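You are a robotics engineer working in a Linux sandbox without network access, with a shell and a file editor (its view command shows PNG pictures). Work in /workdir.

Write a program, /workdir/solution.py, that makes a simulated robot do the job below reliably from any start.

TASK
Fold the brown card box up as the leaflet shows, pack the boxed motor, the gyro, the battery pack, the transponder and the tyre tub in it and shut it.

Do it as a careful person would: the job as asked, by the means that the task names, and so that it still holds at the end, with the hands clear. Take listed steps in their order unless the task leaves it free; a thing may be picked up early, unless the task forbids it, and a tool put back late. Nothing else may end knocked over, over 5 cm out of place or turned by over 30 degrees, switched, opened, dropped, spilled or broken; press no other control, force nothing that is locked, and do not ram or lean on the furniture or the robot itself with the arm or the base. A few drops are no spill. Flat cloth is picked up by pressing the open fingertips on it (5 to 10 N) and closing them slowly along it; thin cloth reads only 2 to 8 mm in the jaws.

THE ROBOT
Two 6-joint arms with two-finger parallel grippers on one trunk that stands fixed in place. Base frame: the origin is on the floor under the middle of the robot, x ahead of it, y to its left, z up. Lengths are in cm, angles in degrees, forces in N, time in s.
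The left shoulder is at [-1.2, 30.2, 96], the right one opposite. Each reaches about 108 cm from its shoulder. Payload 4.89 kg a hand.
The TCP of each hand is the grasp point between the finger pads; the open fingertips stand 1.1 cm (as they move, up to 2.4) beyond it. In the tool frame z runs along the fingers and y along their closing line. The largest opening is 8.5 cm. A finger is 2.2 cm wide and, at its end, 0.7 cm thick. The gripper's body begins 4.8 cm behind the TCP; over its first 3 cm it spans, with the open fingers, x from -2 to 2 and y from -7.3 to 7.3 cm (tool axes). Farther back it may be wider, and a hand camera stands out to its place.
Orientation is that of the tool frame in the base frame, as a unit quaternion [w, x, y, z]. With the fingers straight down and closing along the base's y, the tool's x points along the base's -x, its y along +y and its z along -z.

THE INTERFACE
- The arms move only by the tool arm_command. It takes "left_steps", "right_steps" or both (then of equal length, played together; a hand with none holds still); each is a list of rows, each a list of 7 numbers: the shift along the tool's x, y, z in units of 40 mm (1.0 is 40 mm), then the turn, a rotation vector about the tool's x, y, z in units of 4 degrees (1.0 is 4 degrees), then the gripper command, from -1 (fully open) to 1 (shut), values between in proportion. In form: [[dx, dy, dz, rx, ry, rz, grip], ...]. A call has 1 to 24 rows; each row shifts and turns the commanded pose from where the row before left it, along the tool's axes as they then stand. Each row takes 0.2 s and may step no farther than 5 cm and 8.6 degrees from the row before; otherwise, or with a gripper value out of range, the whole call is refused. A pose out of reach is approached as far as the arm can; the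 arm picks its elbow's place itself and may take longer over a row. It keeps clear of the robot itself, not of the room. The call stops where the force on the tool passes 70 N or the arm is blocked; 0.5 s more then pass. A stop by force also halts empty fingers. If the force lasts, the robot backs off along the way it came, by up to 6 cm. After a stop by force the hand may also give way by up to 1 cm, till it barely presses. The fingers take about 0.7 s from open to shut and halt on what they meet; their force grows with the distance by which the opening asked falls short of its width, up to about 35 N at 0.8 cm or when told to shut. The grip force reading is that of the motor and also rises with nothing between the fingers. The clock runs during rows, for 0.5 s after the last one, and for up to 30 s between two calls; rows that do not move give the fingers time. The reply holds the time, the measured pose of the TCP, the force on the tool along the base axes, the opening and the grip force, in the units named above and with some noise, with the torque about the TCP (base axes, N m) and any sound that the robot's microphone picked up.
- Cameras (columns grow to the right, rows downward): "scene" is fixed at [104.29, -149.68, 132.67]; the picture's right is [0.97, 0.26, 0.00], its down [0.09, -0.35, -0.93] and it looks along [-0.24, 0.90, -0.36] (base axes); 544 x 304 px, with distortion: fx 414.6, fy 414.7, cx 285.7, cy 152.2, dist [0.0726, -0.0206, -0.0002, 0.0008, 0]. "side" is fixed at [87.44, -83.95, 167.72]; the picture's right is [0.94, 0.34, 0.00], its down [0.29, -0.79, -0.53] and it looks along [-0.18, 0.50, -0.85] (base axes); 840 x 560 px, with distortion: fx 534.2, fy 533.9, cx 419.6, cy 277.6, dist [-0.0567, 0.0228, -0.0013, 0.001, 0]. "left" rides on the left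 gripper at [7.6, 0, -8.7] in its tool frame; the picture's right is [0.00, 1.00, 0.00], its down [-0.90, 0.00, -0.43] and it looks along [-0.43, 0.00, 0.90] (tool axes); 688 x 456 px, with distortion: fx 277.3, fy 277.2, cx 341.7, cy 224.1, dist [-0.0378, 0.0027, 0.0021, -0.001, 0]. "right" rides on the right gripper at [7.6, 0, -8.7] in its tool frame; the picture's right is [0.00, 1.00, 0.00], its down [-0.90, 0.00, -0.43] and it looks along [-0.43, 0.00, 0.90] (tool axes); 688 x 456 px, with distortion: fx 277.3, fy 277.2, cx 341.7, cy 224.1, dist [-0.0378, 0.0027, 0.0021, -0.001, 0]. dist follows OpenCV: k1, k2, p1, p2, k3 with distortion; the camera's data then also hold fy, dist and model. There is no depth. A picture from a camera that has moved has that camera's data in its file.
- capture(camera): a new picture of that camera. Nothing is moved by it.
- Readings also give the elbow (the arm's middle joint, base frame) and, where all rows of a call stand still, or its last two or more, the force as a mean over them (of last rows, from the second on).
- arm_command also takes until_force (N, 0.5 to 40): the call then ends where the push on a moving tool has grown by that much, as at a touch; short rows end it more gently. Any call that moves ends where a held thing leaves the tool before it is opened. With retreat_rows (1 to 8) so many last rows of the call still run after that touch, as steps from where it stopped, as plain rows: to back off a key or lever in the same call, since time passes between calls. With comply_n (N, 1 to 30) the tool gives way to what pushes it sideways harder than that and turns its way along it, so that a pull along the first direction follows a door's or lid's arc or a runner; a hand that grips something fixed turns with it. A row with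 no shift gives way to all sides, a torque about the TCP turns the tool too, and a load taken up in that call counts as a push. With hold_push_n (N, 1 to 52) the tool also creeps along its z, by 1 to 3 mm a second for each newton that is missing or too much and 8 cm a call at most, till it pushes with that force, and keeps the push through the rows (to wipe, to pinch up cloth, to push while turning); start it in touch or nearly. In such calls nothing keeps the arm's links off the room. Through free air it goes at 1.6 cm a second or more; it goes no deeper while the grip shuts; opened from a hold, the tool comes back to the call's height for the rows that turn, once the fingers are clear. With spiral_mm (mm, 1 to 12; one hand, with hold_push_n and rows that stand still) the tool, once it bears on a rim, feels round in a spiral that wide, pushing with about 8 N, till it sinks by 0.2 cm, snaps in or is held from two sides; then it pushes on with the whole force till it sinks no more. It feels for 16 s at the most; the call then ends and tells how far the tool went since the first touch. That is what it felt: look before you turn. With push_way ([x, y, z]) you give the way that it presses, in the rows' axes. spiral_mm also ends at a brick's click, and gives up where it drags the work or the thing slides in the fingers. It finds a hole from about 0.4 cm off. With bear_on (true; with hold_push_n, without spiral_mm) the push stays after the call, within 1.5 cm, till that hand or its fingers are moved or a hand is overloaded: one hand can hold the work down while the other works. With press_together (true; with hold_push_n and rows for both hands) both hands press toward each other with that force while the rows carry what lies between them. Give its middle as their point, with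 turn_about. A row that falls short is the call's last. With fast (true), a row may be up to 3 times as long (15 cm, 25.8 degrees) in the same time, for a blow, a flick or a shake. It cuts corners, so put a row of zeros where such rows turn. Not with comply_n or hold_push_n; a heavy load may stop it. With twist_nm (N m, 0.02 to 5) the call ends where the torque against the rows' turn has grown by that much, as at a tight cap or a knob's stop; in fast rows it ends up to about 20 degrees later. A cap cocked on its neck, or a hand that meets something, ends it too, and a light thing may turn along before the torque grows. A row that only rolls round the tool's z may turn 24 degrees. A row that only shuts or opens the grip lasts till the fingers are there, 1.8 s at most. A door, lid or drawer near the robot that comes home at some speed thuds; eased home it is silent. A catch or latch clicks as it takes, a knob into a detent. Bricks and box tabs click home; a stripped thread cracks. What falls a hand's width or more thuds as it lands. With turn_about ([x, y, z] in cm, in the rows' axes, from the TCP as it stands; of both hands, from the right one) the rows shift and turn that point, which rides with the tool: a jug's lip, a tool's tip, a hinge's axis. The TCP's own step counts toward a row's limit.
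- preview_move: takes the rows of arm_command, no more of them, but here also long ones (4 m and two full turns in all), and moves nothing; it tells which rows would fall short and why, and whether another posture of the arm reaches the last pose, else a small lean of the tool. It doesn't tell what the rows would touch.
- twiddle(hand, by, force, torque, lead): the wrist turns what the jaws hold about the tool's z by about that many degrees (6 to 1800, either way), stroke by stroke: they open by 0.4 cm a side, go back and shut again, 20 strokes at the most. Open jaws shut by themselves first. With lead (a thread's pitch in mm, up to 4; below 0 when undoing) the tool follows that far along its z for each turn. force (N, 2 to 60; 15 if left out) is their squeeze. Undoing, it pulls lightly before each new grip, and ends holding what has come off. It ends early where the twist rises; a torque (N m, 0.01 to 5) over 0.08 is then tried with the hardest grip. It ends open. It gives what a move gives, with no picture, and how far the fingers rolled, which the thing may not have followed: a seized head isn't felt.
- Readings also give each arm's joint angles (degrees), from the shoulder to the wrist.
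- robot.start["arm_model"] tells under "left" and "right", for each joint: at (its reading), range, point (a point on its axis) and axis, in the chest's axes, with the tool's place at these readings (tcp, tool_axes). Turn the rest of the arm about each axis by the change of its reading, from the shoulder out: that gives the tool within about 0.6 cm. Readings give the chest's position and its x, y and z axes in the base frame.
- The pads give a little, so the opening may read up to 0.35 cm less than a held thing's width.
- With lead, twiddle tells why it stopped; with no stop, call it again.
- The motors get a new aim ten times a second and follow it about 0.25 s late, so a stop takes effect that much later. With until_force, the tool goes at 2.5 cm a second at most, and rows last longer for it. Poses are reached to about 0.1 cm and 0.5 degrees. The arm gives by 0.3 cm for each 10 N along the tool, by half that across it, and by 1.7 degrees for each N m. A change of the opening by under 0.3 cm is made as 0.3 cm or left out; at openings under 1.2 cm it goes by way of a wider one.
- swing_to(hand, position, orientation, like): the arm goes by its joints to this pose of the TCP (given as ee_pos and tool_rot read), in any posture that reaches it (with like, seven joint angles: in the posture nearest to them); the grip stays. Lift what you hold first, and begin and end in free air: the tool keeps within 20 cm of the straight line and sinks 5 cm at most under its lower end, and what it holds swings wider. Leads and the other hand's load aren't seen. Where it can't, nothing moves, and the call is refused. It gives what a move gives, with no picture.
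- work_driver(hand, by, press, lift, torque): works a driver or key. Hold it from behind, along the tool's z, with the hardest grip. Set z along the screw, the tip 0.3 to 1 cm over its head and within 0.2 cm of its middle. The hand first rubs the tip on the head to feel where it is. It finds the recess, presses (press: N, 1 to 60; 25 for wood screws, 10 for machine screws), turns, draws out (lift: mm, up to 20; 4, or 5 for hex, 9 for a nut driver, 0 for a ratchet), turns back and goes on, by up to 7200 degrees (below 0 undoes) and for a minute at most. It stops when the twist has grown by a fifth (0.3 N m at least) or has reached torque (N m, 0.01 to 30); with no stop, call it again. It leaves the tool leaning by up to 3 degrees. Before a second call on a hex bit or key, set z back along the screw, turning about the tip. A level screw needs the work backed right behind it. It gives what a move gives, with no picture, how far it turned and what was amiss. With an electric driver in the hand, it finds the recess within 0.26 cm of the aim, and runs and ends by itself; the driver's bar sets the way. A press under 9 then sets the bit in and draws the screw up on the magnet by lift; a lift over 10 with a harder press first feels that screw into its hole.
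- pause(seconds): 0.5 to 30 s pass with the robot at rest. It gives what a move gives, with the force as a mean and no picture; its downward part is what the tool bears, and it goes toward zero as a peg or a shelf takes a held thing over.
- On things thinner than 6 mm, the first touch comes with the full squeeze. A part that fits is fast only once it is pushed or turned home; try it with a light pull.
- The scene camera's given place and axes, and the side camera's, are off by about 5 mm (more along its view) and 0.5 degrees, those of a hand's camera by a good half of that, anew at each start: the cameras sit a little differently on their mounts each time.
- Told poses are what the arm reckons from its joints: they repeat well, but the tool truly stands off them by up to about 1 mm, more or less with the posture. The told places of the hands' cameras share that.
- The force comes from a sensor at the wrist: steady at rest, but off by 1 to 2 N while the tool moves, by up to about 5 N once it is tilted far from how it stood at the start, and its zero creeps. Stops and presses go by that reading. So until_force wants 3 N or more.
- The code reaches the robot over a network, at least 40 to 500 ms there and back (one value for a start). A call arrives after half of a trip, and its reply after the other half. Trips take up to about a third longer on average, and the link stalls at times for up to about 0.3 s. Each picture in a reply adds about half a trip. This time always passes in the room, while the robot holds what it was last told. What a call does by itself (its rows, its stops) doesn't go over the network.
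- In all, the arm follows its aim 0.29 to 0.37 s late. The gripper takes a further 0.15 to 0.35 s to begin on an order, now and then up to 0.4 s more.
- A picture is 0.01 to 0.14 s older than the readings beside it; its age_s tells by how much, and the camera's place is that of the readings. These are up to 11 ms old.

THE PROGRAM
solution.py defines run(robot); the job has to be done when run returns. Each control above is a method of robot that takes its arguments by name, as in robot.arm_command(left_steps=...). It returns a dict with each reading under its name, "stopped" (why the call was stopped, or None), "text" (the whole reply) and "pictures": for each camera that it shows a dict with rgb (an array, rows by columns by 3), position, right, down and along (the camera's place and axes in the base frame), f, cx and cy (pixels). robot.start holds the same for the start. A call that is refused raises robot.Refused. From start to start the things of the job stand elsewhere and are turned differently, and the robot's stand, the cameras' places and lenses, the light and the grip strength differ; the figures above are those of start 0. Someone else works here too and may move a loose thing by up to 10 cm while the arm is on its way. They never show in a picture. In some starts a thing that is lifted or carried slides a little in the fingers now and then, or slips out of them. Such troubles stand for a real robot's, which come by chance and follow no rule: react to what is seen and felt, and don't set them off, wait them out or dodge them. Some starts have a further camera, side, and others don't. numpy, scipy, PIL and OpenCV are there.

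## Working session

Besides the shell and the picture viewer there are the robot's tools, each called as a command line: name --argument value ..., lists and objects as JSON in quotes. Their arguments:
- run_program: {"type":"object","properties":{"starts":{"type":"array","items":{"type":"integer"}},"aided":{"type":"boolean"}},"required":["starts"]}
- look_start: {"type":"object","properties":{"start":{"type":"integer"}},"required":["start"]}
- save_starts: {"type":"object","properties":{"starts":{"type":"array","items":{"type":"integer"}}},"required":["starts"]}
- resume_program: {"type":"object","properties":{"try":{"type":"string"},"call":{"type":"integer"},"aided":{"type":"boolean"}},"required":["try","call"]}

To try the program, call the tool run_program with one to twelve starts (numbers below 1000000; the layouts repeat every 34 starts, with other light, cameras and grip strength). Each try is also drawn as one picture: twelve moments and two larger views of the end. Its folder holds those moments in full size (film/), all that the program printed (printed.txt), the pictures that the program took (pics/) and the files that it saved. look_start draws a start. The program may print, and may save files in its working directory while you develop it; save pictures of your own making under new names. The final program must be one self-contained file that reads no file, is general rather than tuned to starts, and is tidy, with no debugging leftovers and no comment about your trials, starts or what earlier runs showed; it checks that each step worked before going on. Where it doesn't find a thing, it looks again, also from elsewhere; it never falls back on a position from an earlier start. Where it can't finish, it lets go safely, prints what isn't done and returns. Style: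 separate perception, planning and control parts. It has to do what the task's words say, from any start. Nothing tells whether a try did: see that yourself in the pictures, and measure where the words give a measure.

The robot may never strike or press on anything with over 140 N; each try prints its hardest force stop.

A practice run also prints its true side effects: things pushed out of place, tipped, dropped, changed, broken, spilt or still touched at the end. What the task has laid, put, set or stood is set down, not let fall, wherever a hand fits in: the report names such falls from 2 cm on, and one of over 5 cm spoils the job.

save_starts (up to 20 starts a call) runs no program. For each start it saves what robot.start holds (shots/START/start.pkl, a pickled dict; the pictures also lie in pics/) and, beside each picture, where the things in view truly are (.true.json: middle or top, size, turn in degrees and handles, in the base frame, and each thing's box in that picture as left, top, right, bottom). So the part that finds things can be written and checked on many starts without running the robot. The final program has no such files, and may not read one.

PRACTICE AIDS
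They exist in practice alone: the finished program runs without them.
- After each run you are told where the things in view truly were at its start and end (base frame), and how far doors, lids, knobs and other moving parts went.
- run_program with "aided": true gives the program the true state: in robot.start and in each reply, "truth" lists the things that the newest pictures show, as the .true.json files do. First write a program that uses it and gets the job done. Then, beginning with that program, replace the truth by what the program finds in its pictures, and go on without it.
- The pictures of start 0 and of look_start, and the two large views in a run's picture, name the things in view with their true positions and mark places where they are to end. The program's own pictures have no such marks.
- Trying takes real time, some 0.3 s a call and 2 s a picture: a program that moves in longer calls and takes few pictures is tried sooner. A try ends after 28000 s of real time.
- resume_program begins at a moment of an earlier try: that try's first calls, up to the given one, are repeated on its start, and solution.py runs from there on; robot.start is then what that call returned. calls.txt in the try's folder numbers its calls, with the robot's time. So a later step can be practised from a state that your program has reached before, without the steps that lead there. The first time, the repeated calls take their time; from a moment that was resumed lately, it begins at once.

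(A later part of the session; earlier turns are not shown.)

```bash
cd /workdir; ls; wc -l src/*; cat dev/mk.sh
```

```text
dev
pics
runs
shots
solution.py
src
start0
tmp
   118 src/a_geometry.py
   176 src/b_box.py
   221 src/c_arm.py
   472 src/d_perception.py
   288 src/e_strokes.py
   267 src/f_planning.py
   282 src/f_planning_places.py
   349 src/g_control.py
   353 src/h_job.py
  2526 total
#!/bin/bash
cd /workdir; python - "$@" <<'P'
import sys,glob
open('solution.py','w').write('\n\n'.join(open(f).read() for f in sorted(glob.glob('src/*.py'))+sys.argv[1:]))
P
```

```bash
cd /workdir; cat src/a_geometry.py src/b_box.py src/c_arm.py
```

```text
"""Folds the card box as its leaflet shows, packs the five parts in it and shuts it.

Lengths are in cm, angles in degrees and forces in N; poses are 4 x 4 matrices.
"""
import itertools
import re
from collections import Counter
from contextlib import suppress
from dataclasses import dataclass, field, replace
from functools import cache, cached_property

import cv2
import numpy as np
from scipy.optimize import least_squares
from scipy.spatial.transform import Rotation

X, Y, Z = np.eye(3)
HANDS = ("left", "right")


class Trouble(Exception):
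    """A step that cannot be done or did not work."""


# ======================================================================================
# Geometry
# ======================================================================================

def sin(degrees):
    return np.sin(np.radians(degrees))


def cos(degrees):
    return np.cos(np.radians(degrees))


def bearing(vector):
    return float(np.degrees(np.arctan2(vector[1], vector[0])))


def heading(degrees):
    return np.array([cos(degrees), sin(degrees), 0.0])


def wrapped(degrees, period=360.0):
    return (degrees + period / 2) % period - period / 2


def unit(vector):
    vector = np.asarray(vector, float)
    return vector / np.linalg.norm(vector)


def turn(axis, degrees):
    return cv2.Rodrigues(unit(axis) * np.radians(degrees))[0]


def pose(position, rotation=np.eye(3)):
    result = np.eye(4)
    result[:3, :3], result[:3, 3] = rotation, position
    return result


def swing(point, axis, degrees):
    """The motion that turns space about the line through point."""
    rotation = turn(axis, degrees)
    return pose(point - rotation @ point, rotation)


def frame(z, y):
    """The rotation with this z axis whose y axis lies nearest to y."""
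    z = unit(z)
    y = unit(y - z * np.dot(y, z))
    return np.column_stack([np.cross(y, z), y, z])


def carry(motion, points):
    return np.asarray(points, float) @ motion[:3, :3].T + motion[:3, 3]


def shifted(place, by):
    return pose(place[:3, 3] + by, place[:3, :3])


def moved_on_table(place, change):
    """The place shifted along its own x and y, and turned about the upright."""
    return place @ pose((change[0], change[1], 0), turn(Z, change[2]))


def border(corners, spacing):
    """Points along a polygon's sides, with the direction of the side at each."""
    corners = np.asarray(corners, float)
    points, directions = [], []
    for start, end in zip(corners, np.roll(corners, -1, 0)):
        count = max(1, round(np.linalg.norm(end - start) / spacing))
        points.append(start + np.outer((np.arange(count) + 0.5) / count, end - start))
        directions.append(np.tile(unit(end - start), (count, 1)))
    return np.concatenate(points), np.concatenate(directions)


def turn_between(start, end):
    """The rotation vector, in degrees and in the axes of start, that leads to end."""
    return np.degrees(Rotation.from_matrix(start[:3, :3].T @ end[:3, :3]).as_rotvec())


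def gap(start, end):
    return np.linalg.norm(end[:3, 3] - start[:3, 3]), np.linalg.norm(turn_between(start, end))


def is_near(start, end, length, angle):
    return all(np.less(gap(start, end), (length, angle)))


def blend(start, end, share):
    rotation = Rotation.from_rotvec(np.radians(turn_between(start, end)) * share).as_matrix()
    return pose(start[:3, 3] + share * (end[:3, 3] - start[:3, 3]), start[:3, :3] @ rotation)


# ======================================================================================
# Model of the box and of the parts
# ======================================================================================
# The box's frame lies on the table under the middle of its floor: y points to the lid and
# x to the right side. Panels are given as they lie in the flat blank.

CARD = 0.3
CREASE_HEIGHT = CARD / 2
SIDE_X, SIDE_EDGE = 9.65, 14.8
EAR_Y, EAR_END = 7.07, 13.05
WALL_Y, WALL_HEIGHT = 7.4, 5.12
TOP_Y, INNER_Y, INNER_END = 12.5, 13.2, 18.2
LID_Y, FLAP_Y, FLAP_END = 12.52, 26.3, 30.6
WING_X, WING_EDGE = 9.2, 13.6


@dataclass
class Panel:
    """The panel hangs on its parent by a crease through hinge and lies beyond it toward outward."""
    parent: str
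    hinge: np.ndarray
    outward: np.ndarray
    outline: list

    @cached_property
    def axis(self):
        return np.cross(self.outward, Z)

    @cached_property
    def rim(self):
        """Points along the outline, halfway through the card, with the outline's direction at each."""
        return border([(x, y, CREASE_HEIGHT) for x, y in self.outline], 0.6)

    @cached_property
    def free_rim(self):
        points, directions = self.rim
        free = (points - self.hinge) @ self.outward > 0.6
        return points[free], directions[free]

    @cached_property
    def dots(self):
        """Points spread over the panel."""
        corners = np.float32(self.outline)
        spans = [np.linspace(low + 0.3, high - 0.3, 2 + int((high - low) / 3.5))
                 for low, high in zip(corners.min(0), corners.max(0))]
        return np.array([(x, y, CREASE_HEIGHT) for x, y in itertools.product(*spans)
                         if cv2.pointPolygonTest(corners, (float(x), float(y)), True) > 0.2])


def box_panels():
    def panel(parent, x, y, outward, outline):
        return Panel(parent, np.array([x, y, CREASE_HEIGHT]), outward, outline)

    def strip(half_width, start, end, end_half_width=None):
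        last = end_half_width or half_width
        return [(-half_width, start), (half_width, start), (last, end), (-last, end)]

    panels = {
        "floor": panel(None, 0, 0, X, strip(SIDE_X, -WALL_Y, WALL_Y)),
        "front": panel("floor", 0, -WALL_Y, -Y, strip(SIDE_X, -WALL_Y, -TOP_Y)),
        "top": panel("front", 0, -TOP_Y, -Y, strip(9.35, -TOP_Y, -INNER_Y)),
        "inner": panel("top", 0, -INNER_Y, -Y, strip(9.35, -INNER_Y, -INNER_END, 9.1)),
        "back": panel("floor", 0, WALL_Y, Y, strip(SIDE_X, WALL_Y, LID_Y)),
        "lid": panel("back", 0, LID_Y, Y, strip(WING_X, LID_Y, FLAP_Y)),
        "flap": panel("lid", 0, FLAP_Y, Y, strip(8.8, FLAP_Y, FLAP_END, 7.6)),
    }
    for side, sign in SIDES.items():
        panels[side] = panel("floor", sign * SIDE_X, 0, sign * X, [
            (sign * x, y) for x, y in ((SIDE_X, -EAR_Y), (SIDE_EDGE, -EAR_Y), (SIDE_EDGE, EAR_Y), (SIDE_X, EAR_Y))])
        for end, way in ENDS.items():
            panels[f"{side} {end} ear"] = panel(side, sign * SIDE_X, way * EAR_Y, way * Y, [
                (sign * x, way * y) for x, y in ((10.1, EAR_Y), (14.7, EAR_Y), (14.55, 11.1), (13.4, EAR_END),
                                                 (10.1, EAR_END))])
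        panels[f"{side} wing"] = panel("lid", sign * WING_X, 21, sign * X, [
            (sign * x, y) for x, y in ((WING_X, 12.9), (11.7, 14.5), (WING_EDGE, 17.8), (WING_EDGE, 24.05),
                                       (WING_X, 25.75))])
    return panels


SIDES = {"left": -1, "right": 1}
ENDS = {"front": -1, "back": 1}
PANELS = box_panels()


def hanging_on(name):
    """The panel and all that turn with it."""
    return [name] + [below for child, panel in PANELS.items() if panel.parent == name for below in hanging_on(child)]


def sprung_back(folded):
    """The angle at which a crease rests after it was folded so far."""
    return max(0.0, 0.58 * (folded - 8))


@dataclass
class Box:
    """Where the box stands, how far each crease is folded, and the places, in its frame, of the parts in it."""
    place: np.ndarray
    folds: dict = field(default_factory=dict)
    load: dict = field(default_factory=dict)

    @property
    def is_locked(self):
        return self.folds.get("inner", 0) > 45

    def folded(self, folds):
        return replace(self, folds={**self.folds, **folds})

    def at(self, place):
        return replace(self, place=place)

    def dots(self):
        motions = self.motions()
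        return np.concatenate([carry(motions[name], panel.dots) for name, panel in PANELS.items()])

    def rim(self):
        motions = self.motions()
        return np.concatenate([carry(motions[name], panel.rim[0][::2]) for name, panel in PANELS.items()])

    def motions(self):
        """For each panel, what takes it from the flat blank's axes to the base frame."""
        motions = {None: self.place}
        for name, panel in PANELS.items():
            motions[name] = motions[panel.parent] @ swing(panel.hinge, panel.axis, self.folds.get(name, 0.0))
        return motions

    def blocks(self, without=()):
        motions = self.motions()
        return [block(motions[name], (*np.min(panel.outline, 0), 0), (*np.max(panel.outline, 0), CARD))
                for name, panel in PANELS.items() if name not in without]

    def load_blocks(self, without=None):
        return [part.block(self.place @ place) for part, place in self.load.items() if part != without]


@dataclass(frozen=True)
class Part:
    """A thing to pack: its length, width and height, the range of its hue and how vivid it is at least."""
    name: str
    size: tuple
    hues: tuple
    vividness: float
    is_round: bool = False

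    @cached_property
    def corners(self):
        if self.is_round:
            foot = [self.size[0] / 2 * heading(angle) for angle in range(0, 360, 20)]
        else:
            foot = [np.multiply(self.size, (x, y, 0)) / 2 for x in (-1, 1) for y in (-1, 1)]
        return np.concatenate([foot, foot + self.size[2] * Z])

    @cached_property
    def waist(self):
        """Points round the part and in its middle, at half its height."""
        hull = cv2.convexHull(np.float32(self.corners[:, :2]))[:, 0]
        return np.array([(x, y, self.size[2] / 2) for x, y in [(0, 0), *hull, *border(hull, 1.0)[0]]])

    def outline(self, grown):
        """Points round the part's foot, so far outside it."""
        if self.is_round:
            return np.array([(self.size[0] / 2 + grown) * heading(angle) for angle in range(0, 360, 15)])
        return border((np.multiply(self.size, (0.5, 0.5, 0)) + (grown, grown, 0)) * [(1, 1, 0), (-1, 1, 0), (-1, -1, 0), (1, -1, 0)], 0.6)[0]

    def matched(self, place, like):
        """The same place, turned as near to like as the part's symmetry allows."""
        angle = 0.0 if self.is_round else wrapped(bearing(place[:3, 0]) - bearing(like[:3, 0]), 180)
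        return pose(place[:3, 3], turn(Z, angle) @ like[:3, :3])

    def block(self, place):
        return block(place, self.corners.min(0), self.corners.max(0))


PARTS = (Part("boxed motor", (4.8, 3.0, 2.4), (182, 215), 0.65), Part("gyro", (4.2, 3.2, 2.0), (12, 37), 0.8),
         Part("battery pack", (5.0, 2.6, 2.5), (130, 181), 0.33), Part("transponder", (4.6, 2.8, 2.0), (230, 285), 0.45),
         Part("tyre tub", (4.4, 4.4, 2.3), (41, 66), 0.55, is_round=True))
# ======================================================================================
# Model of the arms and the room
# ======================================================================================

TABLE_HEIGHT = 74.0
OPEN = 8.5
PAD_HALF_WIDTH, FINGER_THICKNESS = 1.1, 0.7
UPPER_ARM, FOREARM, SHOULDER_SHIFT, WRIST_SHIFT, WRIST_LINK, TOOL_LENGTH = 42.5, 39.2, 13.8, 13.35, 10.0, 24.21
MIRROR = {"left": -1.0, "right": 1.0}
SHOULDER = {"left": np.array([6.0, 42.0, 96.0]), "right": np.array([6.0, -42.0, 96.0])}
JOINT_LOW = np.array([-120.0, -70.0, 16.0, -55.0, 14.0, -171.0])
JOINT_HIGH = np.array([120.0, 100.0, 143.0, 262.0, 164.0, 171.0])
JOINT_SLACK = np.array([8.0, 8.0, 17.0, 8.0, 5.0, 3.0])
FINGER_BALLS, CAMERA_BALL = 4, 19
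CAMERA_PLACE, CLEAR_SIGHT = np.array([7.6, 0.0, -8.7]), 11.5


def other(hand):
    return HANDS[1 - HANDS.index(hand)]


def tip_length(width):
    """How far the fingertips stand beyond the TCP at this opening."""
    return np.sqrt(5.715 ** 2 - (np.asarray(width) / 2 - 0.54) ** 2) - 3.25


@dataclass
class Waypoint:
    """A pose of the TCP with the opening of the fingers."""
    place: np.ndarray
    width: float

    def moved(self, motion):
        return Waypoint(motion @ self.place, self.width)

    def shifted(self, by):
        return Waypoint(shifted(self.place, by), self.width)

    def opened(self, width):
        return Waypoint(self.place, width)

    def drawn_back(self, by):
        return self.shifted(-by * self.place[:3, 2])

    def rolled(self):
        """The same grip with the two fingers changed over."""
        return Waypoint(self.place @ pose(np.zeros(3), turn(Z, 180)), self.width)


def fingertip_at(point, along, closing, width, finger=0):
    """Puts the end of one pad (finger 1 or -1), or the middle between them (0), at a point."""
    rotation = frame(along, closing)
    return Waypoint(pose(point - rotation @ [0, finger * width / 2, tip_length(width)], rotation), width)


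def refined_together(paths, step, angle):
    """Paths of one length, with waypoints added in step so that none lies farther than step or angle from the last."""
    results = [[path[0]] for path in paths]
    for index in range(len(paths[0]) - 1):
        legs = [path[index:index + 2] for path in paths]
        count = int(np.max([np.divide(gap(start.place, end.place), (step, angle)) for start, end in legs]) - 1e-6) + 1
        for result, (start, end) in zip(results, legs):
            result += [Waypoint(blend(start.place, end.place, share), start.width + share * (end.width - start.width))
                       for share in np.arange(1, count) / count] + [end]
    return results


def refined(path, step, angle):
    return refined_together([path], step, angle)[0]


def arm_plane(hand, swivel):
    """The way that the arm points, and the way from it to the robot's middle."""
    angle = MIRROR[hand] * swivel
    zero = np.zeros_like(angle)
    return (np.stack([cos(angle), sin(angle), zero], -1),
            MIRROR[hand] * np.stack([-sin(angle), cos(angle), zero], -1))


def arm_chain(hand, joints):
    """Points and directions along the arm, and the TCP's poses, for rows of six joint angles."""
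    out, inward = arm_plane(hand, joints[:, 0])

    def pointing(angle):
        return out * sin(angle)[:, None] + Z * cos(angle)[:, None]

    pitch = joints[:, 1] + joints[:, 2] - joints[:, 3] + 90
    link = pointing(pitch)
    elbow = SHOULDER[hand] + UPPER_ARM * pointing(joints[:, 1])
    wrist = elbow + FOREARM * pointing(joints[:, 1] + joints[:, 2])
    along = pointing(pitch + 90) * sin(joints[:, 4:5]) + inward * cos(joints[:, 4:5])
    roll = MIRROR[hand] * joints[:, 5:6]
    x_axis = -link * cos(roll) - np.cross(along, link) * sin(roll)
    places = np.tile(np.eye(4), (len(joints), 1, 1))
    places[:, :3, :3] = np.stack([x_axis, np.cross(along, x_axis), along], -1)
    places[:, :3, 3] = wrist + WRIST_SHIFT * inward + WRIST_LINK * link + TOOL_LENGTH * along
    return elbow, wrist, inward, link, places


def joints_for(hand, places, slack=0.0):
    """Joint angles for poses of the TCP; rows of NaN where the arm cannot work in comfort, or with slack 1, at all."""
    places = np.asarray(places)
    along = places[:, :3, 2]
    centre = places[:, :3, 3] - TOOL_LENGTH * along - SHOULDER[hand]
    with np.errstate(invalid="ignore"):
        aside = np.arcsin(WRIST_SHIFT / np.hypot(centre[:, 0], centre[:, 1]))
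        swivel = np.degrees(MIRROR[hand] * np.arctan2(centre[:, 1], centre[:, 0]) - aside)
        out, inward = arm_plane(hand, swivel)
        pitch = np.degrees(np.arctan2((along * out).sum(1), along[:, 2])) - 90
        link = out * sin(pitch)[:, None] + Z * cos(pitch)[:, None]
        wrist = centre - WRIST_LINK * link
        ahead, above = (wrist * out).sum(1), wrist[:, 2]
        straightness = (ahead ** 2 + above ** 2 - UPPER_ARM ** 2 - FOREARM ** 2) / (2 * UPPER_ARM * FOREARM)
        elbow = np.degrees(np.arccos(np.where(straightness < 1.04, np.minimum(straightness, 1), np.nan)))
        lift = np.degrees(np.arctan2(ahead, above)
                          - np.arctan2(FOREARM * sin(elbow), UPPER_ARM + FOREARM * cos(elbow)))
        x_axis = places[:, :3, 0]
        roll = np.arctan2(-(x_axis * np.cross(along, link)).sum(1), -(x_axis * link).sum(1))
        joints = np.stack([swivel, lift, elbow, (lift + elbow - pitch + 166.5) % 360 - 76.5,
                           np.degrees(np.arccos((along * inward).sum(1))),
                           MIRROR[hand] * np.degrees(roll)], -1)
        spare = np.minimum(joints - JOINT_LOW, JOINT_HIGH - joints) + slack * JOINT_SLACK
        fine = (spare > 0).all(1) & (ahead > 20 - 2 * slack)
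    joints[~fine] = np.nan
    return joints


def gripper_balls(widths):
    """Balls in the tool frame that cover the gripper and its camera; the fingers come first."""
    half, tip = widths / 2, tip_length(widths)
    knuckle, crank = (half + 1.7, tip - 5.2), (5.6 + 0.24 * half, -6.4 - 0.56 * half)
    paired = [(half + 0.5, tip - 1.0, 1.15), (half + 0.9, tip - 3.0, 1.4), (*knuckle, 1.7), (*crank, 1.3),
              ((knuckle[0] + crank[0]) / 2, (knuckle[1] + crank[1]) / 2, 1.5), (2.0, -7.2, 2.4)]
    balls = [(0, side * y, z, radius) for y, z, radius in paired for side in (1, -1)]
    balls += [(0, 0, z, 4.1) for z in (-11.5, -15.0, -19.5, -24.2, -28.0)]
    balls += [(-4.4, 0, -10.3, 2.6), (5.2, 0, -11.3, 1.4), (8.3, 0, -10.0, 2.3)]
    centres = np.stack([np.stack(np.broadcast_arrays(widths, *ball[:3])[1:], -1) for ball in balls], 1)
    return centres, np.array([ball[3] for ball in balls])


def arm_balls(hand, joints, widths):
    """Centres (postures x balls x 3) and radii of balls that cover the whole arm."""
    elbow, wrist, inward, link, places = arm_chain(hand, joints)
    local, radii = gripper_balls(np.broadcast_to(np.asarray(widths, float), len(joints)))
    gripper = np.einsum("nij,nkj->nki", places[:, :3, :3], local) + places[:, None, :3, 3]
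    shoulder = np.broadcast_to(SHOULDER[hand], elbow.shape)
    links = [(wrist + WRIST_SHIFT * inward + at * link, 4.2) for at in (-2.5, 2.0, 6.0)]
    links += [(wrist + at * inward, 4.3) for at in (-2.5, 3.0, 8.0)]
    links += [(wrist + share * (elbow - wrist), 4.6) for share in np.arange(0.14, 0.9, 0.14)]
    links += [(elbow + at * inward, 6.4) for at in (0.0, 6.0, 12.5, 18.7)]
    links += [(elbow + share * (shoulder - elbow) + SHOULDER_SHIFT * inward, 6.2) for share in (0.2, 0.4, 0.6, 0.8, 1.0)]
    links += [(shoulder, 8.0), (shoulder - 10 * Z, 8.0)]
    return (np.concatenate([gripper, np.stack([centre for centre, _ in links], 1)], 1),
            np.concatenate([radii, [radius for _, radius in links]]))


def block(place, low, high):
    """A cuboid given by two corners in the axes of place: its middle's pose and its half sizes."""
    low, high = np.asarray(low, float), np.asarray(high, float)
    return place @ pose((low + high) / 2), np.abs(high - low) / 2


def block_clearance(balls, blocks):
    """For each posture, the least distance between its balls and the blocks."""
    centres, radii = balls
    least = np.full(len(centres), np.inf)
    for place, half in blocks:
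        outside = np.maximum(np.abs((centres - place[:3, 3]) @ place[:3, :3]) - half, 0)
        least = np.minimum(least, (np.sqrt((outside ** 2).sum(-1)) - radii).min(1))
    return least


def ball_clearance(balls, others):
    """For each posture, the least distance between its balls and all postures of the others."""
    centres, radii = balls
    far, far_radii = others[0].reshape(-1, 3), np.tile(others[1], len(others[0]))
    least = []
    for part in np.array_split(centres, 1 + centres.size * len(far) // 6_000_000):
        squares = (part ** 2).sum(-1)[..., None] + (far ** 2).sum(-1) - 2 * part @ far.T
        least.append(((np.sqrt(np.maximum(squares, 0)) - far_radii).min(2) - radii).min(1))
    return np.concatenate(least)


@dataclass
class Room:
    """The table's frame has its origin at a front corner, x along the front edge and y toward the wall."""
    table: np.ndarray
    leaflet: np.ndarray

    LENGTH, DEPTH, WALL = 100.0, 50.0, 50.2
    LEAFLET_SIZE, LEAFLET_LEAN = (42.0, 30.4), 18.0

    @property
    def top(self):
        return self.table[2, 3]

    def inside(self, points):
        """How far points lie inside the rim of the table top."""
        x, y, _ = np.moveaxis(carry(np.linalg.inv(self.table), points), -1, 0)
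        return np.minimum(np.minimum(x, self.LENGTH - x), np.minimum(y, self.DEPTH - y))

    def fixtures(self):
        width, height = self.LEAFLET_SIZE
        sheet = self.leaflet @ pose(np.zeros(3), turn(X, -self.LEAFLET_LEAN))
        return [block(self.table, (-150, self.WALL, -100), (250, self.WALL + 50, 200)),
                block(sheet, (-width / 2, 0, 0), (width / 2, 15, height))]

    def slab(self):
        return block(self.table, (0, 0, -4), (self.LENGTH, self.DEPTH, 0))

    def clearance(self, balls):
        """The least distance of each posture from the wall, the leaflet, the table and the robot itself."""
        centres, radii = balls
        above_table = 3 * ((centres[:, FINGER_BALLS:, 2] - radii[FINGER_BALLS:]).min(1) - self.top)
        chest = [block(np.eye(4), (-11, -57, 60), (20, 57, 79.8))]
        ends = [0, 1, CAMERA_BALL]
        own_shoulder = np.linalg.norm(centres[:, ends, None] - centres[:, None, -3:], axis=-1) - radii[ends, None] - radii[-3:]
        return np.minimum.reduce([above_table, block_clearance(balls, self.fixtures()), own_shoulder.min((1, 2)) - 1.5,
                                  block_clearance((centres[:, :-2], radii[:-2]), chest)])
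```

```bash
cd /workdir; cat src/d_perception.py
```

```text
# ======================================================================================
# Perception
# ======================================================================================

PALE_WARMTH, CARD_WARMTH = 0.18, 0.41
CARD_COLOUR = 0.44 + 0.26j


class Picture:
    """A camera's picture.

    mount is what the camera stands off the place that the robot tells, and usual_warmth how the table
    has looked to it, if that is known.
    """

    def __init__(self, camera, shot, mount=np.eye(4), usual_warmth=None):
        self.camera, self.rgb, self.usual_warmth = camera, np.asarray(shot["rgb"], np.float32), usual_warmth
        axes = Rotation.from_matrix(np.column_stack([shot["right"], shot["down"], shot["along"]])).as_matrix()
        self.told = pose(shot["position"], axes)
        self.place = self.told @ mount
        self.lens = np.array([[shot["f"], 0, shot["cx"]], [0, shot.get("fy", shot["f"]), shot["cy"]], [0, 0, 1]])
        self.distortion = np.array(shot.get("dist", np.zeros(5)), float)
        self.tone = np.log(cv2.GaussianBlur(self.rgb, (0, 0), 0.8) + 6)
        red, green, blue = np.moveaxis(self.tone, -1, 0)
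        self.warmth = 2 * red - green - blue
        self.lit, self.burnt = self.tone.max(-1) > np.log(75), self.tone.max(-1) > np.log(250)

    @property
    def eye(self):
        return self.place[:3, 3]

    def project(self, points, place=None):
        """The pixels of points in the base frame; NaN for those far outside the view."""
        place = self.place if place is None else place
        x, y, depth = np.moveaxis((points - place[:3, 3]) @ place[:3, :3], -1, 0)
        depth = np.where((depth > 1) & (x * x + y * y < 5 * depth * depth), depth, np.nan)
        x, y = x / depth, y / depth
        k1, k2, p1, p2, k3 = self.distortion
        square = x * x + y * y
        scale = 1 + square * (k1 + square * (k2 + square * k3)) + 2 * (p1 * y + p2 * x)
        return np.stack([x * scale + p2 * square, y * scale + p1 * square], -1) * self.lens.diagonal()[:2] + self.lens[:2, 2]

    def on_level(self, pixels, height):
        """Where the rays through pixels meet the level plane at this height."""
        flat = cv2.undistortPoints(np.float64(pixels).reshape(-1, 1, 2), self.lens, self.distortion)[:, 0]
        rays = np.column_stack([flat, np.ones(len(flat))]) @ self.place[:3, :3].T
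        return self.eye + rays * ((height - self.eye[2]) / np.minimum(rays[:, 2:], -1e-3))

    def over_table(self, room, height=0.0):
        """Which pixels look at the table top, and not at the leaflet."""
        rows, columns = self.lit.shape
        grid = np.stack(np.meshgrid(np.arange(2, columns, 4), np.arange(2, rows, 4)), -1)
        points = self.on_level(grid, room.top + height)
        sheet = hidden(self.eye, points, room.fixtures()[1:])
        mask = ((room.inside(points) > 0.5) & ~sheet).reshape(grid.shape[:2])
        return cv2.resize(np.uint8(mask), (columns, rows), interpolation=cv2.INTER_NEAREST) > 0

    def table_warmth(self, region):
        """The table's warmth, from the two humps that it and the card make among the region's pixels."""
        bins = np.arange(-0.6, 1.4, 0.01)
        counts = np.histogram(self.warmth[region & self.lit], bins)[0] + 1e-3
        humps = np.sqrt(np.convolve(counts, cv2.getGaussianKernel(31, 4)[:, 0], "same"))
        pairs = humps + np.roll(humps, -round(CARD_WARMTH * 100))
        expected, spread = (PALE_WARMTH, 0.7) if self.usual_warmth is None else (self.usual_warmth, 0.25)
        return bins[np.argmax(pairs * np.exp(-((bins[:-1] - expected) / spread) ** 2))]

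    def colour(self, room):
        """Each pixel's colour against the table's, as a complex number: its angle is the hue, its size the vividness."""
        region = self.over_table(room)
        plain = region & self.lit & (np.abs(self.warmth - self.table_warmth(region)) < 0.08)
        colour = self.warmth + 1j * 3 ** 0.5 * (self.tone[..., 1] - self.tone[..., 2])
        return colour - colour[plain].mean() if plain.sum() > 200 else colour * 0

    def cool(self, room):
        """Which pixels are too cool in colour to be card."""
        return self.lit & (self.warmth < self.table_warmth(self.over_table(room)) + 0.05)

    def cardness(self, room):
        """1 where the card lies before the table, -1 on the bare table (less in deep shade), 0 where it cannot be told."""
        region = self.over_table(room) & self.lit
        share = (self.warmth - self.table_warmth(region)) / CARD_WARMTH
        green, plain = self.tone[..., 1], region & (np.abs(share) < 0.2)
        shaded = green < (np.percentile(green[plain], 70) if plain.any() else 0) + np.log(0.62)
        return np.float32(np.clip(4 * share - 2, np.where(shaded, -0.7, -1), 1) * (region & (share > -1) & (share < 2.6)))


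def usual_warmths(pictures, room):
    """How warm the table looks to each camera, from pictures that show both it and the card."""
    return {camera: np.median([picture.table_warmth(picture.over_table(room)) for picture in pictures if picture.camera == camera])
            for camera in {picture.camera for picture in pictures}}


def sample(image, pixels):
    """The image's values at pixels; NaN outside it."""
    flat = np.float32(np.nan_to_num(pixels, nan=-9)).reshape(-1, 2)
    padded = np.resize(flat, (len(flat) // 1000 + 1, 1000, 2))
    values = cv2.remap(np.float32(image), padded, None, cv2.INTER_LINEAR, borderValue=(np.nan,) * 4)
    return values.reshape(-1, *image.shape[2:])[:len(flat)].reshape(*pixels.shape[:-1], *image.shape[2:])


def hidden(eye, points, blocks, short=0.0):
    """Which points lie behind one of the blocks, by more than short, when seen from eye."""
    result = np.zeros(len(points), bool)
    ends = 1 - short / np.linalg.norm(points - eye, axis=1)
    for place, half in blocks:
        start, rays = (eye - place[:3, 3]) @ place[:3, :3], (points - eye) @ place[:3, :3] + 1e-12
        first, second = (-half - start) / rays, (half - start) / rays
        enters, leaves = np.minimum(first, second).max(1), np.maximum(first, second).min(1)
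        result |= (enters < leaves) & (enters > 0) & (enters < ends)
    return result


def across(picture, points, directions):
    """The pixels of points on edges, and the picture's directions across these edges."""
    pixels = picture.project(points)
    along = picture.project(points + 0.1 * directions) - pixels
    return pixels, along[..., ::-1] * (1, -1) / (np.linalg.norm(along, axis=-1, keepdims=True) + 1e-9)


def contrast(picture, points, directions):
    """How plainly an edge runs through each point, from 0 to 1; NaN where the point is not in sight."""
    pixels, normals = across(picture, points, directions)
    tones = sample(picture.tone, pixels[..., None, :] + np.arange(-2.5, 3)[:, None] * normals[..., None, :])
    steps = np.abs(tones[..., 2:, :] - tones[..., :-2, :]).max((-1, -2))
    return np.where(tones.max((-1, -2)) > np.log(60), np.tanh(steps / 0.25), np.nan)


def nearest_drop(image, pixels, normals, reach):
    """Along each normal, where the image falls off most steeply, and by how much."""
    offsets = np.arange(-reach - 2, reach + 2.1, 0.5)
    values = sample(image, pixels[:, None] + offsets[:, None] * normals[:, None])
    drops = np.nan_to_num(values[:, :-6] - values[:, 6:])
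    weights = np.maximum(drops - 0.6 * drops.max(1, keepdims=True), 0)
    weights *= np.abs(np.arange(drops.shape[1]) - drops.argmax(1)[:, None]) <= 4
    found = weights @ offsets[3:-3] / (weights.sum(1) + 1e-9)
    return pixels + found[:, None] * normals, drops.max(1)


def best_place(place, points, scores, spans, steps):
    """Of the places on a grid of shifts and turns about place, that where the points score best."""
    along, aside, angles = (np.linspace(-span, span, 1 + 2 * round(span / step)) for span, step in zip(spans, steps))
    shifts = np.array(list(itertools.product(along, aside, [0])))
    best = (-np.inf, None)
    for angle in angles:
        found = scores(carry(place, shifts.reshape(-1, *[1] * (points.ndim - 1), 3) + points @ turn(Z, angle).T))
        if found.max() > best[0]:
            best = (found.max(), (*shifts[found.argmax(), :2], angle))
    return moved_on_table(place, best[1])


# ---- the table and the leaflet ---------------------------------------------------------

def paleness(picture):
    return picture.tone[..., 1] - 0.8 * picture.warmth


def find_table(pictures):
    """The table's frame, from the pale rectangle of its size that stands out best in a view from above."""
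    span = np.arange(-160.0, 161.0)
    points = np.stack([*np.meshgrid(span, span), np.full((len(span),) * 2, TABLE_HEIGHT)], -1)
    rims = np.zeros(points.shape[:2])
    for picture in pictures:
        pixels = picture.project(points)
        seen = np.where(sample(picture.lit, pixels) > 0.9, sample(paleness(picture), pixels), np.nan)
        slopes = np.nan_to_num(np.gradient(seen))
        slopes /= np.linalg.norm(slopes, axis=0) + 0.1
        rims -= np.gradient(slopes[0], axis=0) + np.gradient(slopes[1], axis=1)
    best = (-np.inf, None)
    for angle in np.arange(-180.0, 180.0):
        turned = cv2.warpAffine(rims, cv2.getRotationMatrix2D((160, 160), angle, 1), rims.shape)
        scores = cv2.boxFilter(turned, -1, (int(Room.LENGTH), int(Room.DEPTH)), anchor=(0, 0))[160:210, 80:220]
        row, column = np.unravel_index(scores.argmax(), scores.shape)
        if scores.max() > best[0]:
            best = (scores.max(), pose(TABLE_HEIGHT * Z, turn(Z, angle)) @ pose((column - 80.5, row - 0.5, 0)))
    return refine_table(pictures, best[1])


def refine_table(pictures, table):
    """Fits the table's front edge and ends as the cameras above the table top show them."""
    corners = [(0, 0, 0), (Room.LENGTH, 0, 0), (Room.LENGTH, Room.DEPTH, 0), (0, Room.DEPTH, 0)]
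    rim, directions = border(corners, 1.0)
    outward = np.cross(directions, Z)
    for reach in (14, 6, 3):
        marks = []
        for picture in pictures:
            behind = ((carry(np.linalg.inv(table), picture.eye) - rim) * outward).sum(1) < 0
            used = behind & (outward[:, 1] < 0.5) & (outward[:, 0] < 0.5)
            pixels, normals = across(picture, carry(table, rim[used]), directions[used] @ table[:3, :3].T)
            found, drops = nearest_drop(paleness(picture), pixels, -normals, reach)
            fine = (drops > 0.2) & (sample(picture.lit, found - 3 * normals) > 0.5)
            marks.append((picture, rim[used][fine], found[fine], normals[fine]))

        def misfit(change):
            return np.concatenate([change / 20, *(
                np.nan_to_num(((picture.project(carry(moved_on_table(table, change), points)) - found) * normals).sum(1))
                for picture, points, found, normals in marks)])

        table = moved_on_table(table, least_squares(misfit, np.zeros(3), loss="cauchy", f_scale=reach / 3).x)
    return table


def find_leaflet(pictures, table):
    """The foot of the leaflet: a sheet, whiter than the table, that leans toward the wall."""
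    width, height = Room.LEAFLET_SIZE
    rim, directions = border([(-width / 2, 0, 0), (width / 2, 0, 0), (width / 2, 0, height), (-width / 2, 0, height)], 1.5)
    margin = np.cross(directions, -Y)
    sheet = np.stack([rim - 0.6 * margin, rim + 0.9 * margin])[:, rim[:, 2] < 12] @ turn(X, -Room.LEAFLET_LEAN).T
    foot = table @ pose((Room.LENGTH / 2, 0.68 * Room.DEPTH, 0))
    paper = [np.where(picture.lit, np.clip(-picture.colour(Room(table, foot)).imag / 0.15, 0, 1), np.nan)
             for picture in pictures]

    def scores(points):
        pairs = [sample(image, picture.project(points)) for picture, image in zip(pictures, paper)]
        return sum(np.nan_to_num(pair[:, 0] - pair[:, 1]).sum(1) for pair in pairs)

    for spans, steps in (((26, 8, 12), (1.3, 1.0, 3.0)), ((1.5, 1.5, 3), (0.5, 0.3, 1.0))):
        foot = best_place(foot, sheet, scores, spans, steps)
    return foot


def find_room(pictures):
    table = find_table(pictures)
    return Room(table, find_leaflet(pictures, table))


# ---- the box ---------------------------------------------------------------------------

def card_scores(pictures, images):
    """Scores rows of points by how many of them are seen on card rather than on the bare table."""
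    def scores(points):
        return sum(np.nan_to_num(sample(image, picture.project(points))).sum(-1) for picture, image in zip(pictures, images))
    return scores


def outline_marks(picture, cardness, box, reach):
    """Points of the box that stand out against the table, their pixels, the ways out there, and their slack."""
    motions, covered, rims, slack = box.motions(), np.zeros(cardness.shape, np.uint8), [], []
    for name, panel in PANELS.items():
        points, directions = panel.rim
        faces = carry(motions[name], np.stack([points - CREASE_HEIGHT * Z, points + CREASE_HEIGHT * Z]))
        pixels, normals = across(picture, faces, directions @ motions[name][:3, :3].T)
        rims.append((faces, pixels, normals[0]))
        slack += list(1 + (faces[0, :, 2] - box.place[2, 3]) * (0.1 if box.is_locked and name not in hanging_on("back") else 0.7))
        known = pixels[np.isfinite(pixels).all(-1)]
        if len(known):
            cv2.fillConvexPoly(covered, cv2.convexHull(np.int32(16 * known)), 1, shift=4)
    faces, pixels, normals = (np.concatenate(column, -2) for column in zip(*rims))
    normals *= np.sign(sample(covered, pixels.mean(0) - 5 * normals) - sample(covered, pixels.mean(0) + 5 * normals))[:, None]
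    outer = np.int64(((pixels[1] - pixels[0]) * normals).sum(1) > 0), np.arange(len(normals))
    points, pixels = faces[outer], pixels[outer]
    found, _ = nearest_drop(picture.warmth, pixels, normals, reach)
    fine = ((sample(covered, pixels + 2 * normals) < 0.5) & (sample(cardness, found + 3.5 * normals) < -0.5)
            & (sample(cardness, found - 4 * normals) > 0.5))
    return carry(np.linalg.inv(box.place), points[fine]), found[fine], normals[fine], np.array(slack)[fine]


def fit_box(pictures, images, box, doubt=1.0, mounts=None):
    """Moves the box, whose place has this doubt, till its outline lies on the pictures'.

    Returns it and how many points bear it out. With mounts, a dict by camera, the cameras' own errors are
    fitted too, and written into it.
    """
    cameras = sorted({picture.camera for picture in pictures}) if mounts is not None else []
    spread = np.array([doubt, doubt, 2 * doubt, 0.7] + [0.3] * 6 * len(cameras))
    change, start = np.zeros(len(spread)), box.place

    def mounts_after(change):
        return {camera: pose(error[:3], Rotation.from_rotvec(error[3:], degrees=True).as_matrix())
                for camera, error in zip(cameras, change[4:].reshape(-1, 6))}

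    def misses(change):
        place, errors = moved_on_table(start, change), mounts_after(change)
        for picture, (points, found, normals, slack) in zip(pictures, marks):
            pixels = picture.project(carry(place, points), picture.told @ errors[picture.camera] if cameras else None)
            yield np.nan_to_num(((pixels - found) * normals).sum(1) + change[3]) / slack

    def misfit(change, scale):
        return np.concatenate([change / spread, *(
            np.sign(miss) * scale * np.sqrt(np.log1p((miss / scale) ** 2) / (3 + len(miss) / 15)) for miss in misses(change))])

    for reach in (24, 12, 5, 3):
        marks = [outline_marks(picture, image, box, reach) for picture, image in zip(pictures, images)]
        change = least_squares(misfit, change, args=(reach / 3,)).x
        box = box.at(moved_on_table(start, change))
        if cameras:
            mounts.update(mounts_after(change))
            for picture in pictures:
                picture.place = picture.told @ mounts[picture.camera]
    return box, sum(int((np.abs(miss) < 1.5).sum()) for miss in misses(change))


def agreement(pictures, images, box, clutter=()):
    """How many points of the box show card, and how many points of the table give the lie to the box's place."""
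    dots = box.dots()
    under = dots[dots[:, 2] < box.place[2, 3] + 1.0]
    around = carry(box.place, list(itertools.product(np.arange(-22.0, 23, 2), np.arange(-26.0, 39, 2), [0])))
    card, things = ([(place, half + max(1.2, 0.4 * (place - box.place)[2, 3])) for place, half in blocks]
                    for blocks in (box.blocks(), [*box.load_blocks(), *clutter]))
    right = wrong = 0
    for picture, image in zip(pictures, images):
        covered = sample(image, picture.project(under[~hidden(picture.eye, under, things)]))
        beside = sample(image, picture.project(around[~hidden(picture.eye, around, card + things)]))
        right += (sample(image, picture.project(dots)) > 0.5).sum()
        wrong += (covered < -0.8).sum() + (beside > 0.8).sum()
    return right, wrong


def box_is_seen(pictures, images, box):
    right, wrong = agreement(pictures, images, box)
    return right > max(12, 8 * wrong)


def track_box(pictures, room, box):
    """The box as the pictures show it near its last place, or None if it is not there."""
    images = [picture.cardness(room) for picture in pictures]
    box, support = fit_box(pictures, images, box, 0.5)
    return box if support > 30 and box_is_seen(pictures, images, box) else None


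def has_moved(picture, room, box, clutter):
    """Whether the picture gives the lie to the box's place; clutter holds the blocks of the things about it."""
    images = [picture.cardness(room)]
    fitted, support = fit_box([picture], images, box)
    right, wrong = agreement([picture], images, fitted if support > 30 else box, clutter)
    return wrong > 4 + 0.025 * right or (support > 30 and gap(fitted.place, box.place)[0] > 1.3)


def calibrate(pictures, room, box, mounts):
    """Fits the box and the hand cameras' errors together; returns the box and whether the pictures bear it out."""
    images, fitted = [picture.cardness(room) for picture in pictures], {}
    box, support = fit_box(pictures, images, box, mounts=fitted)
    seen = support > 100 and box_is_seen(pictures, images, box)
    if seen:
        mounts.update(fitted)
    return box, seen


def find_box(pictures, room, last=None):
    """The box, in a wide circle round where it last was, or else as a flat blank anywhere on the table; or None."""
    images, box = [picture.cardness(room) for picture in pictures], last or Box(np.eye(4))
    scores, dots = card_scores(pictures, images), box.at(np.eye(4)).dots()
    middle = (dots.min(0) + dots.max(0)) / 2 * (1, 1, 0)
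    start = last.place @ pose(middle) if last else room.table @ pose((Room.LENGTH / 2, 0.38 * Room.DEPTH, 0))
    place = best_place(start, dots[::2] - middle, scores, (21, 21, 70) if last else (42, 18, 180), (3, 3, 10))
    nears = [best_place(moved_on_table(place, (0, 0, angle)), dots - middle, scores, (4, 4, 10), (0.8, 0.8, 2)) @ pose(-middle)
             for angle in ((0,) if last else (0, 180))]
    fits = [fit_box(pictures, images, box.at(near)) for near in nears + ([last.place] if last else [])]
    fits = [(support, box) for box, support in fits if support > 40 and box_is_seen(pictures, images, box)]
    return max(fits, key=lambda fit: fit[0])[1] if fits else None


def fold_state(pictures, room, box, name, outcomes):
    """That one of the outcomes for which the pictures best bear out the panel and all that hangs on it.

    Its edges should show, it should not lie where the table is seen, and it should not hide packed parts that are seen.
    """
    moving, images = hanging_on(name), [picture.cardness(room) for picture in pictures]
    tops = np.reshape([carry(box.place @ place, 0.7 * part.waist + 0.6 * part.size[2] * Z)[::2][:8]
                       for part, place in box.load.items()], (-1, 3))
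    shown = [tops[(sample(picture.cool(room), picture.project(tops)) > 0.5)] for picture in pictures]

    def score(folds):
        folded, total = box.folded(folds), 0.0
        motions, blocks = folded.motions(), folded.blocks()
        edges = np.concatenate([carry(motions[each], PANELS[each].free_rim[0]) for each in moving])
        along = np.concatenate([PANELS[each].free_rim[1] @ motions[each][:3, :3].T for each in moving])
        dots = np.concatenate([carry(motions[each], PANELS[each].dots) for each in moving])
        for picture, image, points in zip(pictures, images, shown):
            plain = np.where(hidden(picture.eye, edges, blocks, 0.8), np.nan, contrast(picture, edges, along))
            total += np.nansum(plain - 0.45) / len(edges) - (sample(image, picture.project(dots)) < -0.8).mean()
            total -= hidden(picture.eye, points, blocks).sum() / 25
        return total

    return max(outcomes, key=score)


# ---- the parts -------------------------------------------------------------------------

def has_hue(colour, part, leeway=0.0):
    hue = np.angle(colour, deg=True) % 360
    return (hue > part.hues[0] - leeway) & (hue < part.hues[1] + leeway)


def part_colour(picture, colour, part):
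    """How far each pixel's colour goes toward the part's, and whether it has its hue; burnt-out hues are less sure."""
    return (colour * np.exp(-1j * np.radians(np.mean(part.hues)))).real, has_hue(colour, part, 15 * picture.burnt)


def colour_blobs(picture, room, part):
    """The pixels of each patch of the part's colour that stands by itself over the table."""
    def disc(radius):
        return cv2.getStructuringElement(cv2.MORPH_ELLIPSE, (3 + 2 * int(radius * pixels_per_cm),) * 2)

    colour, bright = picture.colour(room), picture.tone.max(-1) > np.log(45)
    likeness, region = part_colour(picture, colour, part)
    region &= picture.over_table(room, part.size[2] / 2) & bright
    telling = bright & ~picture.burnt & (np.abs(colour) > 0.6 * part.vividness)
    pixels_per_cm = picture.lens[0, 0] / (picture.eye[2] - room.top - part.size[2])
    for share, joint in ((1.0, 0.3), (0.6, 0.3), (0.6, 0.6), (0.35, 0.5)):
        mask = region & (likeness > share * part.vividness)
        _, labels, stats, _ = cv2.connectedComponentsWithStats(cv2.dilate(np.uint8(mask), disc(joint)))
        areas = stats[:, cv2.CC_STAT_AREA] / pixels_per_cm ** 2
        for label in np.flatnonzero((areas > 2) & (areas < 90)):
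            patch = labels == label
            own, around = patch & mask, (cv2.dilate(np.uint8(patch), disc(1.1 - joint)) > 0) & ~patch
            plain = picture.lit & (likeness < 0.45 * np.median(likeness[own]))
            is_other = (patch & telling).sum() > 0.1 * own.sum() and not has_hue(colour[patch & telling].mean(), part)
            if plain[around].mean() > 0.75 and not is_other:
                yield np.argwhere(own)[:, ::-1]


def find_loose(picture, room, part):
    """The place of the part's foot on the table and by how much it may be off, or None."""
    ways = np.array([heading(angle)[:2] for angle in range(0, 360, 15)])
    best = (None, np.inf)
    for blob in colour_blobs(picture, room, part):
        extent = (blob @ ways.T).max(0)
        middle = picture.on_level(blob.mean(0), room.top + part.size[2] / 2)[0]
        scale = np.dot(middle - picture.eye, picture.place[:3, 2]) / picture.lens[0, 0]
        start = pose((*middle[:2], room.top))

        def misfit(change):
            pixels = picture.project(carry(moved_on_table(start, change), part.corners))
            return np.nan_to_num((pixels @ ways.T).max(0) - extent, nan=99) * scale

        for angle in (0, 45, 90, 135):
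            fit = least_squares(misfit, (0, 0, angle), x_scale=(1, 1, 20), max_nfev=20)
            doubt = np.sqrt(np.mean(fit.fun ** 2)) + scale
            if doubt < min(best[1], 0.5 + 1.5 * scale):
                best = (moved_on_table(start, fit.x), doubt)
    return best if np.isfinite(best[1]) else None


def find_packed(picture, room, box, part):
    """The place of the part's foot on the box's floor, by its colour and its white label, and its doubt; or None."""
    colour = picture.colour(room)
    floor = sample(np.dstack([colour.real, colour.imag, picture.tone[..., ::2]]),
                   picture.project(carry(box.place, PANELS["floor"].dots)))
    is_card = (floor[:, 2] > np.log(70)) & (np.abs(floor[:, :2] @ (1, 1j) - CARD_COLOUR) < 0.45)
    if is_card.mean() < 0.3:
        return None
    warmth, greenness, red, blue = np.median(floor[is_card], 0)
    colour += CARD_COLOUR - complex(warmth, greenness)
    likeness, right_hue = part_colour(picture, colour, part)
    light = np.clip(picture.tone.max(-1) - red, -1, 0.2)
    own = (right_hue & (likeness > 0.7 * part.vividness)) * np.clip(4 * np.abs(colour - CARD_COLOUR) - 1.0, 0, 1)
    white = (np.abs(colour) < 1.0) * np.clip(4 * (picture.tone[..., 2] - blue) - 1.4, 0, 1)
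    image = np.dstack([own, white, np.maximum(own, white), light])
    top, ring = np.concatenate([part.outline(-0.2), part.outline(-0.8)]) + part.size[2] * Z, part.outline(0.2)
    points = np.concatenate([top, ring, ring + part.size[2] * Z])

    def scores(points):
        values = np.nan_to_num(sample(image, picture.project(points)))
        own, white, filled, light = values[:, :len(top)].mean(1).T
        spilled = values[:, len(top):, 2].reshape(len(points), 2, -1).min(1).mean(1)
        return 2 * np.minimum(own, 0.15) + 2 * np.minimum(white, 0.1) + filled + 0.5 * light - 0.6 * spilled

    place, spin = shifted(box.place, CARD * Z), 0 if part.is_round else 1
    for spans, steps in (((8, 6, 90 * spin), (0.4, 0.4, 10)), ((0.6, 0.6, 8 * spin), (0.1, 0.1, 2))):
        place = best_place(place, points, scores, spans, steps)
    score = scores(carry(place, points)[None])[0]
    return (place, 1.6 - score + gap(place, picture.place)[0] / picture.lens[0, 0]) if score > 1.38 else None


def find_part(pictures, room, box, part, may_be_packed):
    """The part's place, on the table or perhaps in the box, from the picture that shows it best; or None."""
    sightings = [may_be_packed and find_packed(picture, room, box, part) or find_loose(picture, room, part)
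                 for picture in pictures]
    for place, _ in sorted(filter(None, sightings), key=lambda sighting: sighting[1]):
        if may_be_packed or block_clearance((place[None, None, :3, 3], 0.0), box.blocks())[0] > 0.8:
            return place
    return None
```

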